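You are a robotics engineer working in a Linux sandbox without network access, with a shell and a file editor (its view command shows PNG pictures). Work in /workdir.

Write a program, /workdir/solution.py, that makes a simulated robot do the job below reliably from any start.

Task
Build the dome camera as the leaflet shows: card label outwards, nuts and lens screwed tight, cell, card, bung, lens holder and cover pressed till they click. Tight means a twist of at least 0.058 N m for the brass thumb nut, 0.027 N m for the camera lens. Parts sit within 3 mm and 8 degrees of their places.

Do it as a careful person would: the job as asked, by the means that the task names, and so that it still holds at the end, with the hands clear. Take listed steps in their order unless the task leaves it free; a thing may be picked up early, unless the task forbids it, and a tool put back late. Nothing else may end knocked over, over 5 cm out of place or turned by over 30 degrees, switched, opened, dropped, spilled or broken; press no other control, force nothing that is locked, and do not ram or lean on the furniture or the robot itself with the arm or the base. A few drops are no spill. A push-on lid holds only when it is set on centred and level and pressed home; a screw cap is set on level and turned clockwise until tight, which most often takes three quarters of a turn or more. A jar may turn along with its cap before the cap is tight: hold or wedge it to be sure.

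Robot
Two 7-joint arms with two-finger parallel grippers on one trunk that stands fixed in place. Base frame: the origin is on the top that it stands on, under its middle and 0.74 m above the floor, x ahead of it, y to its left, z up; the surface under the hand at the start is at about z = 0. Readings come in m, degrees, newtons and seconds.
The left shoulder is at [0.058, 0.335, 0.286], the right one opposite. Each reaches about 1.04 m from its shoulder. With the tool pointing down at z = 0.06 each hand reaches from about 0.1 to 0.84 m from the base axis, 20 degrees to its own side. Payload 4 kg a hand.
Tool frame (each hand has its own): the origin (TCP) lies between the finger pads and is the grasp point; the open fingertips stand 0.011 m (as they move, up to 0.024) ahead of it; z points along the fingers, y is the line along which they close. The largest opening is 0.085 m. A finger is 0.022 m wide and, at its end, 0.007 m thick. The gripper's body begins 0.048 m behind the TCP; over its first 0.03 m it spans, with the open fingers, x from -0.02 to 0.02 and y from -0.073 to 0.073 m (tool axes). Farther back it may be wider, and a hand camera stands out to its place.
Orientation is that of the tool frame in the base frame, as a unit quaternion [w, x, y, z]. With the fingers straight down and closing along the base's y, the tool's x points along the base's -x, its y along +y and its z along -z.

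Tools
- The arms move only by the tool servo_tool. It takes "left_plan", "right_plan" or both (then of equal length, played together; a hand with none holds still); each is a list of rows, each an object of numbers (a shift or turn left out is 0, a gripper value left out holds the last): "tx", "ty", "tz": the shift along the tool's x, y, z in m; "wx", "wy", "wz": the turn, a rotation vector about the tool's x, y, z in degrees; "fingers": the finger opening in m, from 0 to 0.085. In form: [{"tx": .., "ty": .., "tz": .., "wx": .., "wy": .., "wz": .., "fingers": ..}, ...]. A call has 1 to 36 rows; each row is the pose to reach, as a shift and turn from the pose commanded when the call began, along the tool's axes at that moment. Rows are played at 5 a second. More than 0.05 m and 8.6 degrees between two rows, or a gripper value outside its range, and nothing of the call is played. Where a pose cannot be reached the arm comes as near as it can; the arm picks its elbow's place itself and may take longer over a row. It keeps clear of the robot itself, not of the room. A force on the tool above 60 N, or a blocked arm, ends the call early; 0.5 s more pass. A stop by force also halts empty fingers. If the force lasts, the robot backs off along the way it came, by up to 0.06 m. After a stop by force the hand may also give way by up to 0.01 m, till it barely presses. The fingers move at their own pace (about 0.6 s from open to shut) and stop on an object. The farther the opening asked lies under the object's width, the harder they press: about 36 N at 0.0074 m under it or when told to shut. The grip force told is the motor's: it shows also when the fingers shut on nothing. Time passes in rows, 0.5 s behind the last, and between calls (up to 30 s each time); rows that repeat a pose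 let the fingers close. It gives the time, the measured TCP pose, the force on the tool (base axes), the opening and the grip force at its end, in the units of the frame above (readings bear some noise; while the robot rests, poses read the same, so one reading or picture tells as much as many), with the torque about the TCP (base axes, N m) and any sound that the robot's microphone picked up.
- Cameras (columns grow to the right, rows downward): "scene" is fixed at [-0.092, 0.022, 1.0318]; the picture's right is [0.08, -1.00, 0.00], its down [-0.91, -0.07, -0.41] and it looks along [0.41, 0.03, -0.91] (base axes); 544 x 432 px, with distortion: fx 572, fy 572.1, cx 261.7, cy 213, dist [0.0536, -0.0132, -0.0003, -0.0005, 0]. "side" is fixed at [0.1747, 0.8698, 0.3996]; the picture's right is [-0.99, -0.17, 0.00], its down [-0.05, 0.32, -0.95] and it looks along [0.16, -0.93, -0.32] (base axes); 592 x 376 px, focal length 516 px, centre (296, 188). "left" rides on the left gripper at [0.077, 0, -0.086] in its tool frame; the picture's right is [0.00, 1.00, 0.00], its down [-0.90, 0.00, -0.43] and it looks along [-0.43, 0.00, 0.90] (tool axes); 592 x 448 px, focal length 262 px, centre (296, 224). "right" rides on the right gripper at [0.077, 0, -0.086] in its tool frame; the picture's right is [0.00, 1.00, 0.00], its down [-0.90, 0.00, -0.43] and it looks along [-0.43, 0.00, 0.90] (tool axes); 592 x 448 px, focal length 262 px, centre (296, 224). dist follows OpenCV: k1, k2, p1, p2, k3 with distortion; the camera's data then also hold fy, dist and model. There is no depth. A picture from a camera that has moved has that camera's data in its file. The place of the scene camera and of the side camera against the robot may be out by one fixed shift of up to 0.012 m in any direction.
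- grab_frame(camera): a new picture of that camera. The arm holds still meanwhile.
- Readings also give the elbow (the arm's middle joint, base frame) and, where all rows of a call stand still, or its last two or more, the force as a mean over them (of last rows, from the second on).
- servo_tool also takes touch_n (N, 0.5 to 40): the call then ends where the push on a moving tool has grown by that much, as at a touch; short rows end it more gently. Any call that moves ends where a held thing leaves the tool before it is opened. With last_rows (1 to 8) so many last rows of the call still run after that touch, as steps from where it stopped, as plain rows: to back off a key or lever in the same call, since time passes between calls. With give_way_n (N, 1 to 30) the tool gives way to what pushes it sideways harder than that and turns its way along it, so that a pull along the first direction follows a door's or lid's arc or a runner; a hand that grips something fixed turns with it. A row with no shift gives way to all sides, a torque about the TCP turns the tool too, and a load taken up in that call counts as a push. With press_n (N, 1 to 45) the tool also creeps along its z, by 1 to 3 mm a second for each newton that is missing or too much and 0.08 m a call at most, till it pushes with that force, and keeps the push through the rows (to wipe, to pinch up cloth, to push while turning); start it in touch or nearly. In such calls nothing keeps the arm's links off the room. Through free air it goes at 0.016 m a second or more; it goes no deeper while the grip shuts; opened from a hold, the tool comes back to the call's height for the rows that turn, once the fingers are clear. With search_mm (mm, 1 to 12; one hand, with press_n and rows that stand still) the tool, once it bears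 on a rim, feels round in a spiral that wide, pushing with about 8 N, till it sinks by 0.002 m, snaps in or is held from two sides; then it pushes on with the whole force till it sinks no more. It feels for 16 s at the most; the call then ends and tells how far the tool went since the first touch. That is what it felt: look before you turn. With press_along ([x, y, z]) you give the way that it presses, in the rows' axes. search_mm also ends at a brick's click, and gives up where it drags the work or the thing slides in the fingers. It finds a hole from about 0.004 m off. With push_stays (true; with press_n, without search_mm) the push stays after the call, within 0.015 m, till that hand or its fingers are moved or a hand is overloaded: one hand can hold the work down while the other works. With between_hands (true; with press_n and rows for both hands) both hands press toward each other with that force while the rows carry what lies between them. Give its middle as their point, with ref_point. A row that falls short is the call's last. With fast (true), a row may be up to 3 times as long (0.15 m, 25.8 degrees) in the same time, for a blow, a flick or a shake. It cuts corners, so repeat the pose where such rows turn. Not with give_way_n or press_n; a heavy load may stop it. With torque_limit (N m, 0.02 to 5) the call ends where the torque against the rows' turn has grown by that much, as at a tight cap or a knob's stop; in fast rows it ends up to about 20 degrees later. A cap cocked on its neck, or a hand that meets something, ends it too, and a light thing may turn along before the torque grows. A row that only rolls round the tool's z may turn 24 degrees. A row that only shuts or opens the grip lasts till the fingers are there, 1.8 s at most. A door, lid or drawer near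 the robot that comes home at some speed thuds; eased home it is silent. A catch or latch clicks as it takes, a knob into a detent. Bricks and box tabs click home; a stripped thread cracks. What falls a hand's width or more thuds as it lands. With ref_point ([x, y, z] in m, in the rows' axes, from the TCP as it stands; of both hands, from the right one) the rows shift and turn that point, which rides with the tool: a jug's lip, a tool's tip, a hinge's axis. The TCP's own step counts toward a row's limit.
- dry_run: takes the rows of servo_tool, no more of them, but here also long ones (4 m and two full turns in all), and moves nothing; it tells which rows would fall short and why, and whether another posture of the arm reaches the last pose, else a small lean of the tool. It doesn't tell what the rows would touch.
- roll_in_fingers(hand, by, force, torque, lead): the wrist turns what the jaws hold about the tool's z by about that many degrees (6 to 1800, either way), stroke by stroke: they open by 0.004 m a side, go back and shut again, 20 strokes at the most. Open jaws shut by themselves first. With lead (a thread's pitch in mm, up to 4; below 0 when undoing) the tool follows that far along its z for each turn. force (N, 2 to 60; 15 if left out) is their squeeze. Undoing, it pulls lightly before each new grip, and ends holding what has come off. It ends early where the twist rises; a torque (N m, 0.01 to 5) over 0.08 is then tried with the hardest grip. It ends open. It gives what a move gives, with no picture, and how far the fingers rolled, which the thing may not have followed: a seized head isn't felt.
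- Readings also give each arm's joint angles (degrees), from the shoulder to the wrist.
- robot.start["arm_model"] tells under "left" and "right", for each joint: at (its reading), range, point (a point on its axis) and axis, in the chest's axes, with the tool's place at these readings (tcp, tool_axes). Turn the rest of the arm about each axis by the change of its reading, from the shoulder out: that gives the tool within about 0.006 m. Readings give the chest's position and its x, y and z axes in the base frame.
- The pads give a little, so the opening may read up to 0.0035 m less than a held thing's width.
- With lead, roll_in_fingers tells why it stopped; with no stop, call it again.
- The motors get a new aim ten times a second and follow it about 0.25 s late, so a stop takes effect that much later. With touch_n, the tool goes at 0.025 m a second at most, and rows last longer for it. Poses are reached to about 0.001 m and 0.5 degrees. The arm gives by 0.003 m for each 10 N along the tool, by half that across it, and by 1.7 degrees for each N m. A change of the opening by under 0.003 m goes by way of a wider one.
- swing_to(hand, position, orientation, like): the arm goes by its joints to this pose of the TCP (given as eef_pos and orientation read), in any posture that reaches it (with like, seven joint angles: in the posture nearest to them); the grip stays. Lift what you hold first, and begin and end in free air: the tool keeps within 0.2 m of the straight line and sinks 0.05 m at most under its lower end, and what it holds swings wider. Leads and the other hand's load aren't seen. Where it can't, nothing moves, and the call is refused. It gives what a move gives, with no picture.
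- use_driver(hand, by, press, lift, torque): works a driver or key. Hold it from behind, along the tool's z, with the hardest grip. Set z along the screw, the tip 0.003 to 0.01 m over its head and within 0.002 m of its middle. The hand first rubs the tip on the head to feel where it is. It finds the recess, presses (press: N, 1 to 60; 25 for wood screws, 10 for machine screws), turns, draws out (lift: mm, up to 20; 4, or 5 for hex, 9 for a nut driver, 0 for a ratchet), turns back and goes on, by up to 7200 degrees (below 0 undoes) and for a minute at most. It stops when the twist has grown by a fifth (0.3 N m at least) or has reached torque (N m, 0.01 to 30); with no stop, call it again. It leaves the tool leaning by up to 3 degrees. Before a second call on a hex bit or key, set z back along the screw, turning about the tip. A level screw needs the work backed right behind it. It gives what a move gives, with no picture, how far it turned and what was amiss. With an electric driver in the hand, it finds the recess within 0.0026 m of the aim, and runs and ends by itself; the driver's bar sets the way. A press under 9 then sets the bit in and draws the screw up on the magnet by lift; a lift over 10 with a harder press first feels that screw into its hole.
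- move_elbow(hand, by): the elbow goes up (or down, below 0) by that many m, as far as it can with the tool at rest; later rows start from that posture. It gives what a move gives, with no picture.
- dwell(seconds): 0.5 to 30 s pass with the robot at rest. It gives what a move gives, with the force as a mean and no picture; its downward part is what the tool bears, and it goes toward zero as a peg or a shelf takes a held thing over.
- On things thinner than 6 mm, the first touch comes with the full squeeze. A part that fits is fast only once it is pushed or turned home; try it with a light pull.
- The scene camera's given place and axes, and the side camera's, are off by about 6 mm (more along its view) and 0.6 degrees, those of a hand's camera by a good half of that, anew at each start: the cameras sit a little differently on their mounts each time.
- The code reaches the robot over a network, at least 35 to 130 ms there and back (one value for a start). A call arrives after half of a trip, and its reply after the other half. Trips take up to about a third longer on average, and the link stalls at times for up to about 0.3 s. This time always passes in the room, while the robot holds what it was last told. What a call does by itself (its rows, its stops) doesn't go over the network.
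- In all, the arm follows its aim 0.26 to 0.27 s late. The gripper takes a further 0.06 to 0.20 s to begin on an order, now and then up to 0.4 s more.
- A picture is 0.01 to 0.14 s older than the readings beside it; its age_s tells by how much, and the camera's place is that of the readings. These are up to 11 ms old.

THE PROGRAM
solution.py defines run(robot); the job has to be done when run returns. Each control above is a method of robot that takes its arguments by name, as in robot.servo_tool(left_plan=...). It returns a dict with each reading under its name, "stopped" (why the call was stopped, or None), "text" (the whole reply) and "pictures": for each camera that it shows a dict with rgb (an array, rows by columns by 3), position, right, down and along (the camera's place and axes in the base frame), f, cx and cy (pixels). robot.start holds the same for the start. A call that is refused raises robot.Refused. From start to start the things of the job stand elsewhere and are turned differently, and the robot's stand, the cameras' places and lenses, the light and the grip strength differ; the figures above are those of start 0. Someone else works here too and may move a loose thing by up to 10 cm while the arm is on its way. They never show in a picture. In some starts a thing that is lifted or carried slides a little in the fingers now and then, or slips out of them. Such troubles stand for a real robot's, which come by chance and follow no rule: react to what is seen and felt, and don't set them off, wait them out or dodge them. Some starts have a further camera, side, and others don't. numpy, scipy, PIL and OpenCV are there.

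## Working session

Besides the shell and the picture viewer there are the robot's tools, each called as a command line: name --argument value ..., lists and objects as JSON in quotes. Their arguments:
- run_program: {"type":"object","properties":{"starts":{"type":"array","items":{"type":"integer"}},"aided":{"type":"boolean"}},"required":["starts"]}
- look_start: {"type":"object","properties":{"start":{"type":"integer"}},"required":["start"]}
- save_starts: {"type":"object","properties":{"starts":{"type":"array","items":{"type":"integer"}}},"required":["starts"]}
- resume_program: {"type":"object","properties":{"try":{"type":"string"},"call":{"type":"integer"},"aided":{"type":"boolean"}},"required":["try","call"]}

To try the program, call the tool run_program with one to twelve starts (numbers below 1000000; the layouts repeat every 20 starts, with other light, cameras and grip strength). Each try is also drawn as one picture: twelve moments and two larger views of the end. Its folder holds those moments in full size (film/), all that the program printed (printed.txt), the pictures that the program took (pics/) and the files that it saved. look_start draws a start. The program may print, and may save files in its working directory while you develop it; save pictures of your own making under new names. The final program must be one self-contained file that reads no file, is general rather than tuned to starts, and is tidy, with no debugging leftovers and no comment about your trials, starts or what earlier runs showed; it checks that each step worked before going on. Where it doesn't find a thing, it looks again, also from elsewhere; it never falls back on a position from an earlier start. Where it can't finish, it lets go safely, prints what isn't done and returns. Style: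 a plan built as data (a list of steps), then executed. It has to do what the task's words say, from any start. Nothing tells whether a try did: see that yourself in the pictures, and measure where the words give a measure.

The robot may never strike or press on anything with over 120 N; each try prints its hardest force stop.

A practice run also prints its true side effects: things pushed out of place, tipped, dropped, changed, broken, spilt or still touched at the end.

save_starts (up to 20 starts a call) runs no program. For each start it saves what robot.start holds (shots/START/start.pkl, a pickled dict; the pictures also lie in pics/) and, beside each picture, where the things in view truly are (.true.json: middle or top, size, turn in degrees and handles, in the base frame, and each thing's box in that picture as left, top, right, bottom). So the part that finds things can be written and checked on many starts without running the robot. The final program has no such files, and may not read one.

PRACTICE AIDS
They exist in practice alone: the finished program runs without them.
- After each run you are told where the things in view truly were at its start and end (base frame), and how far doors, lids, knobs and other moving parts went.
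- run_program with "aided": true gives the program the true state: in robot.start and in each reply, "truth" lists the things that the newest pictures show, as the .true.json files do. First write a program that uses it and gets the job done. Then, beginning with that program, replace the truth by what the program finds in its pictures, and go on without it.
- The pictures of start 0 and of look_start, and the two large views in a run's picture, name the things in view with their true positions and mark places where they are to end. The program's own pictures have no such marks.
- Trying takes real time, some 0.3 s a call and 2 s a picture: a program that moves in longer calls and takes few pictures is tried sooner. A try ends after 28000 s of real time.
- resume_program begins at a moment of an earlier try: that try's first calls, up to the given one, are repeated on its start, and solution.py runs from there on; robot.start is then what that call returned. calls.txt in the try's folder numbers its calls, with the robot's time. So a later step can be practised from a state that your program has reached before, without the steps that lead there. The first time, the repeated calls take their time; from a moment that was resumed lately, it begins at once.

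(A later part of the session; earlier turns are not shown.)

View /tmp/ends026.png

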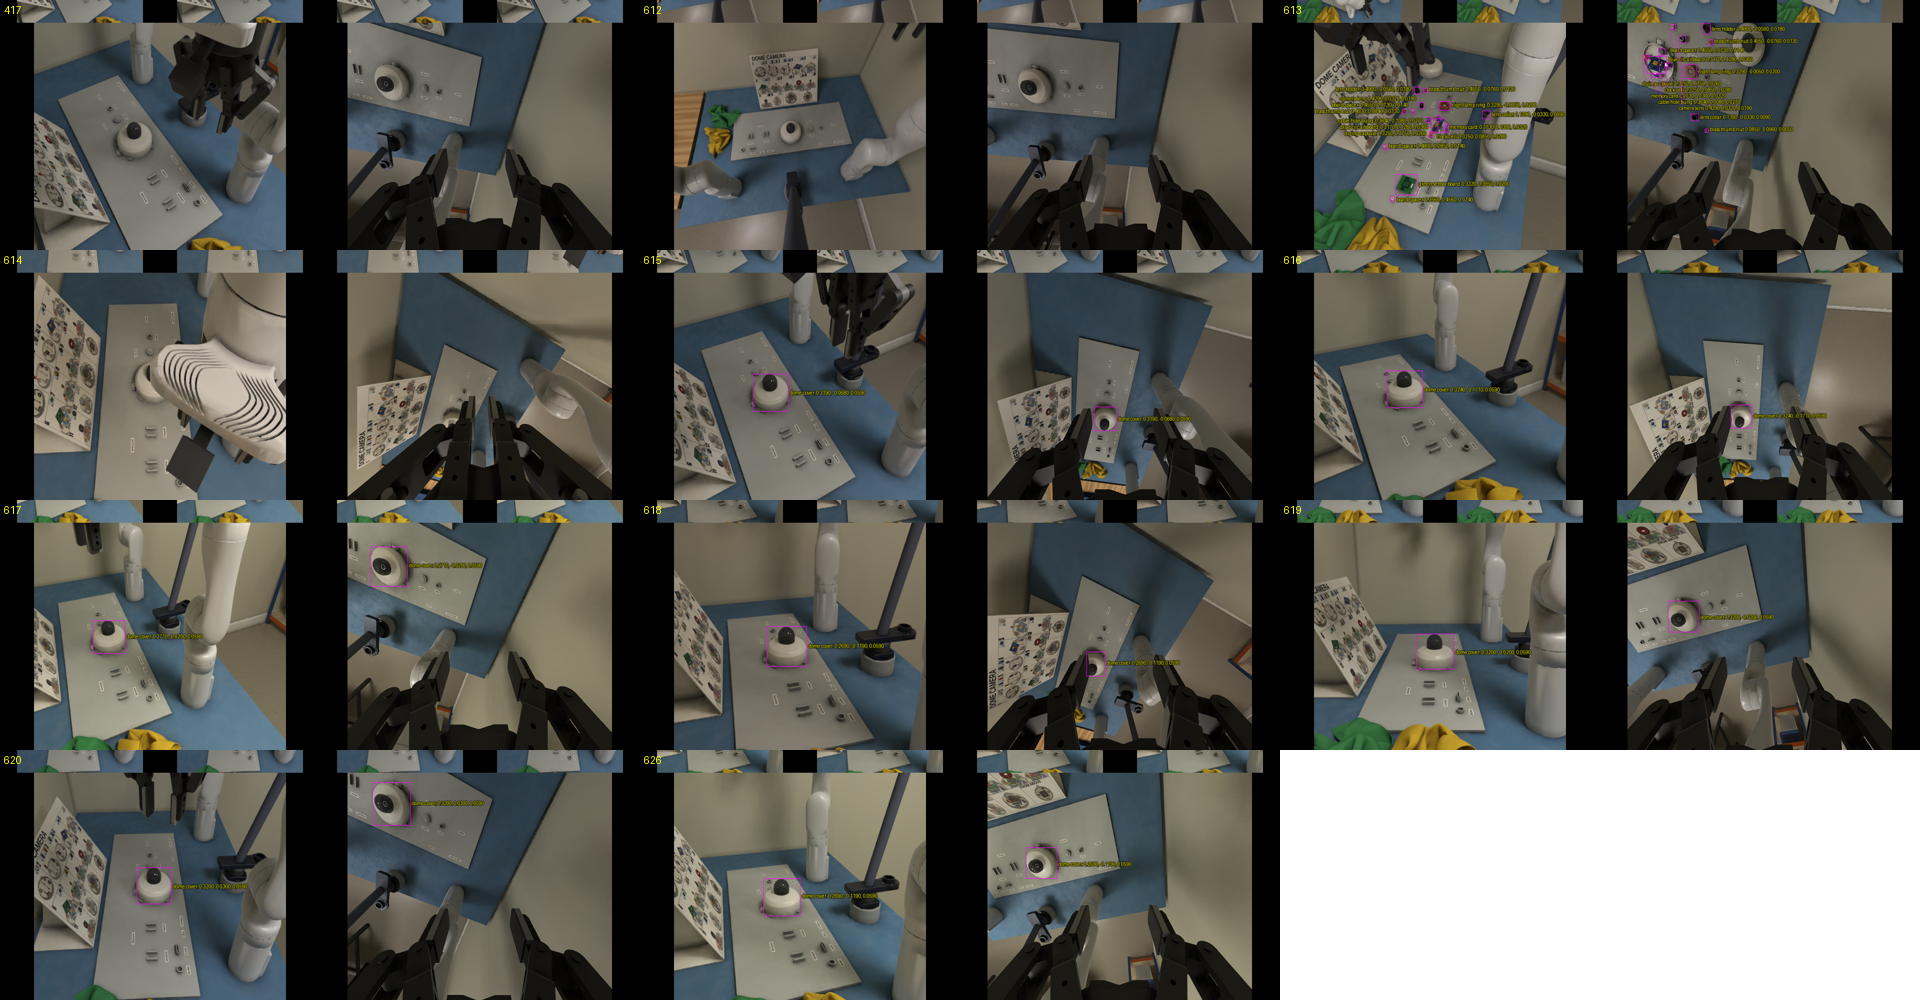

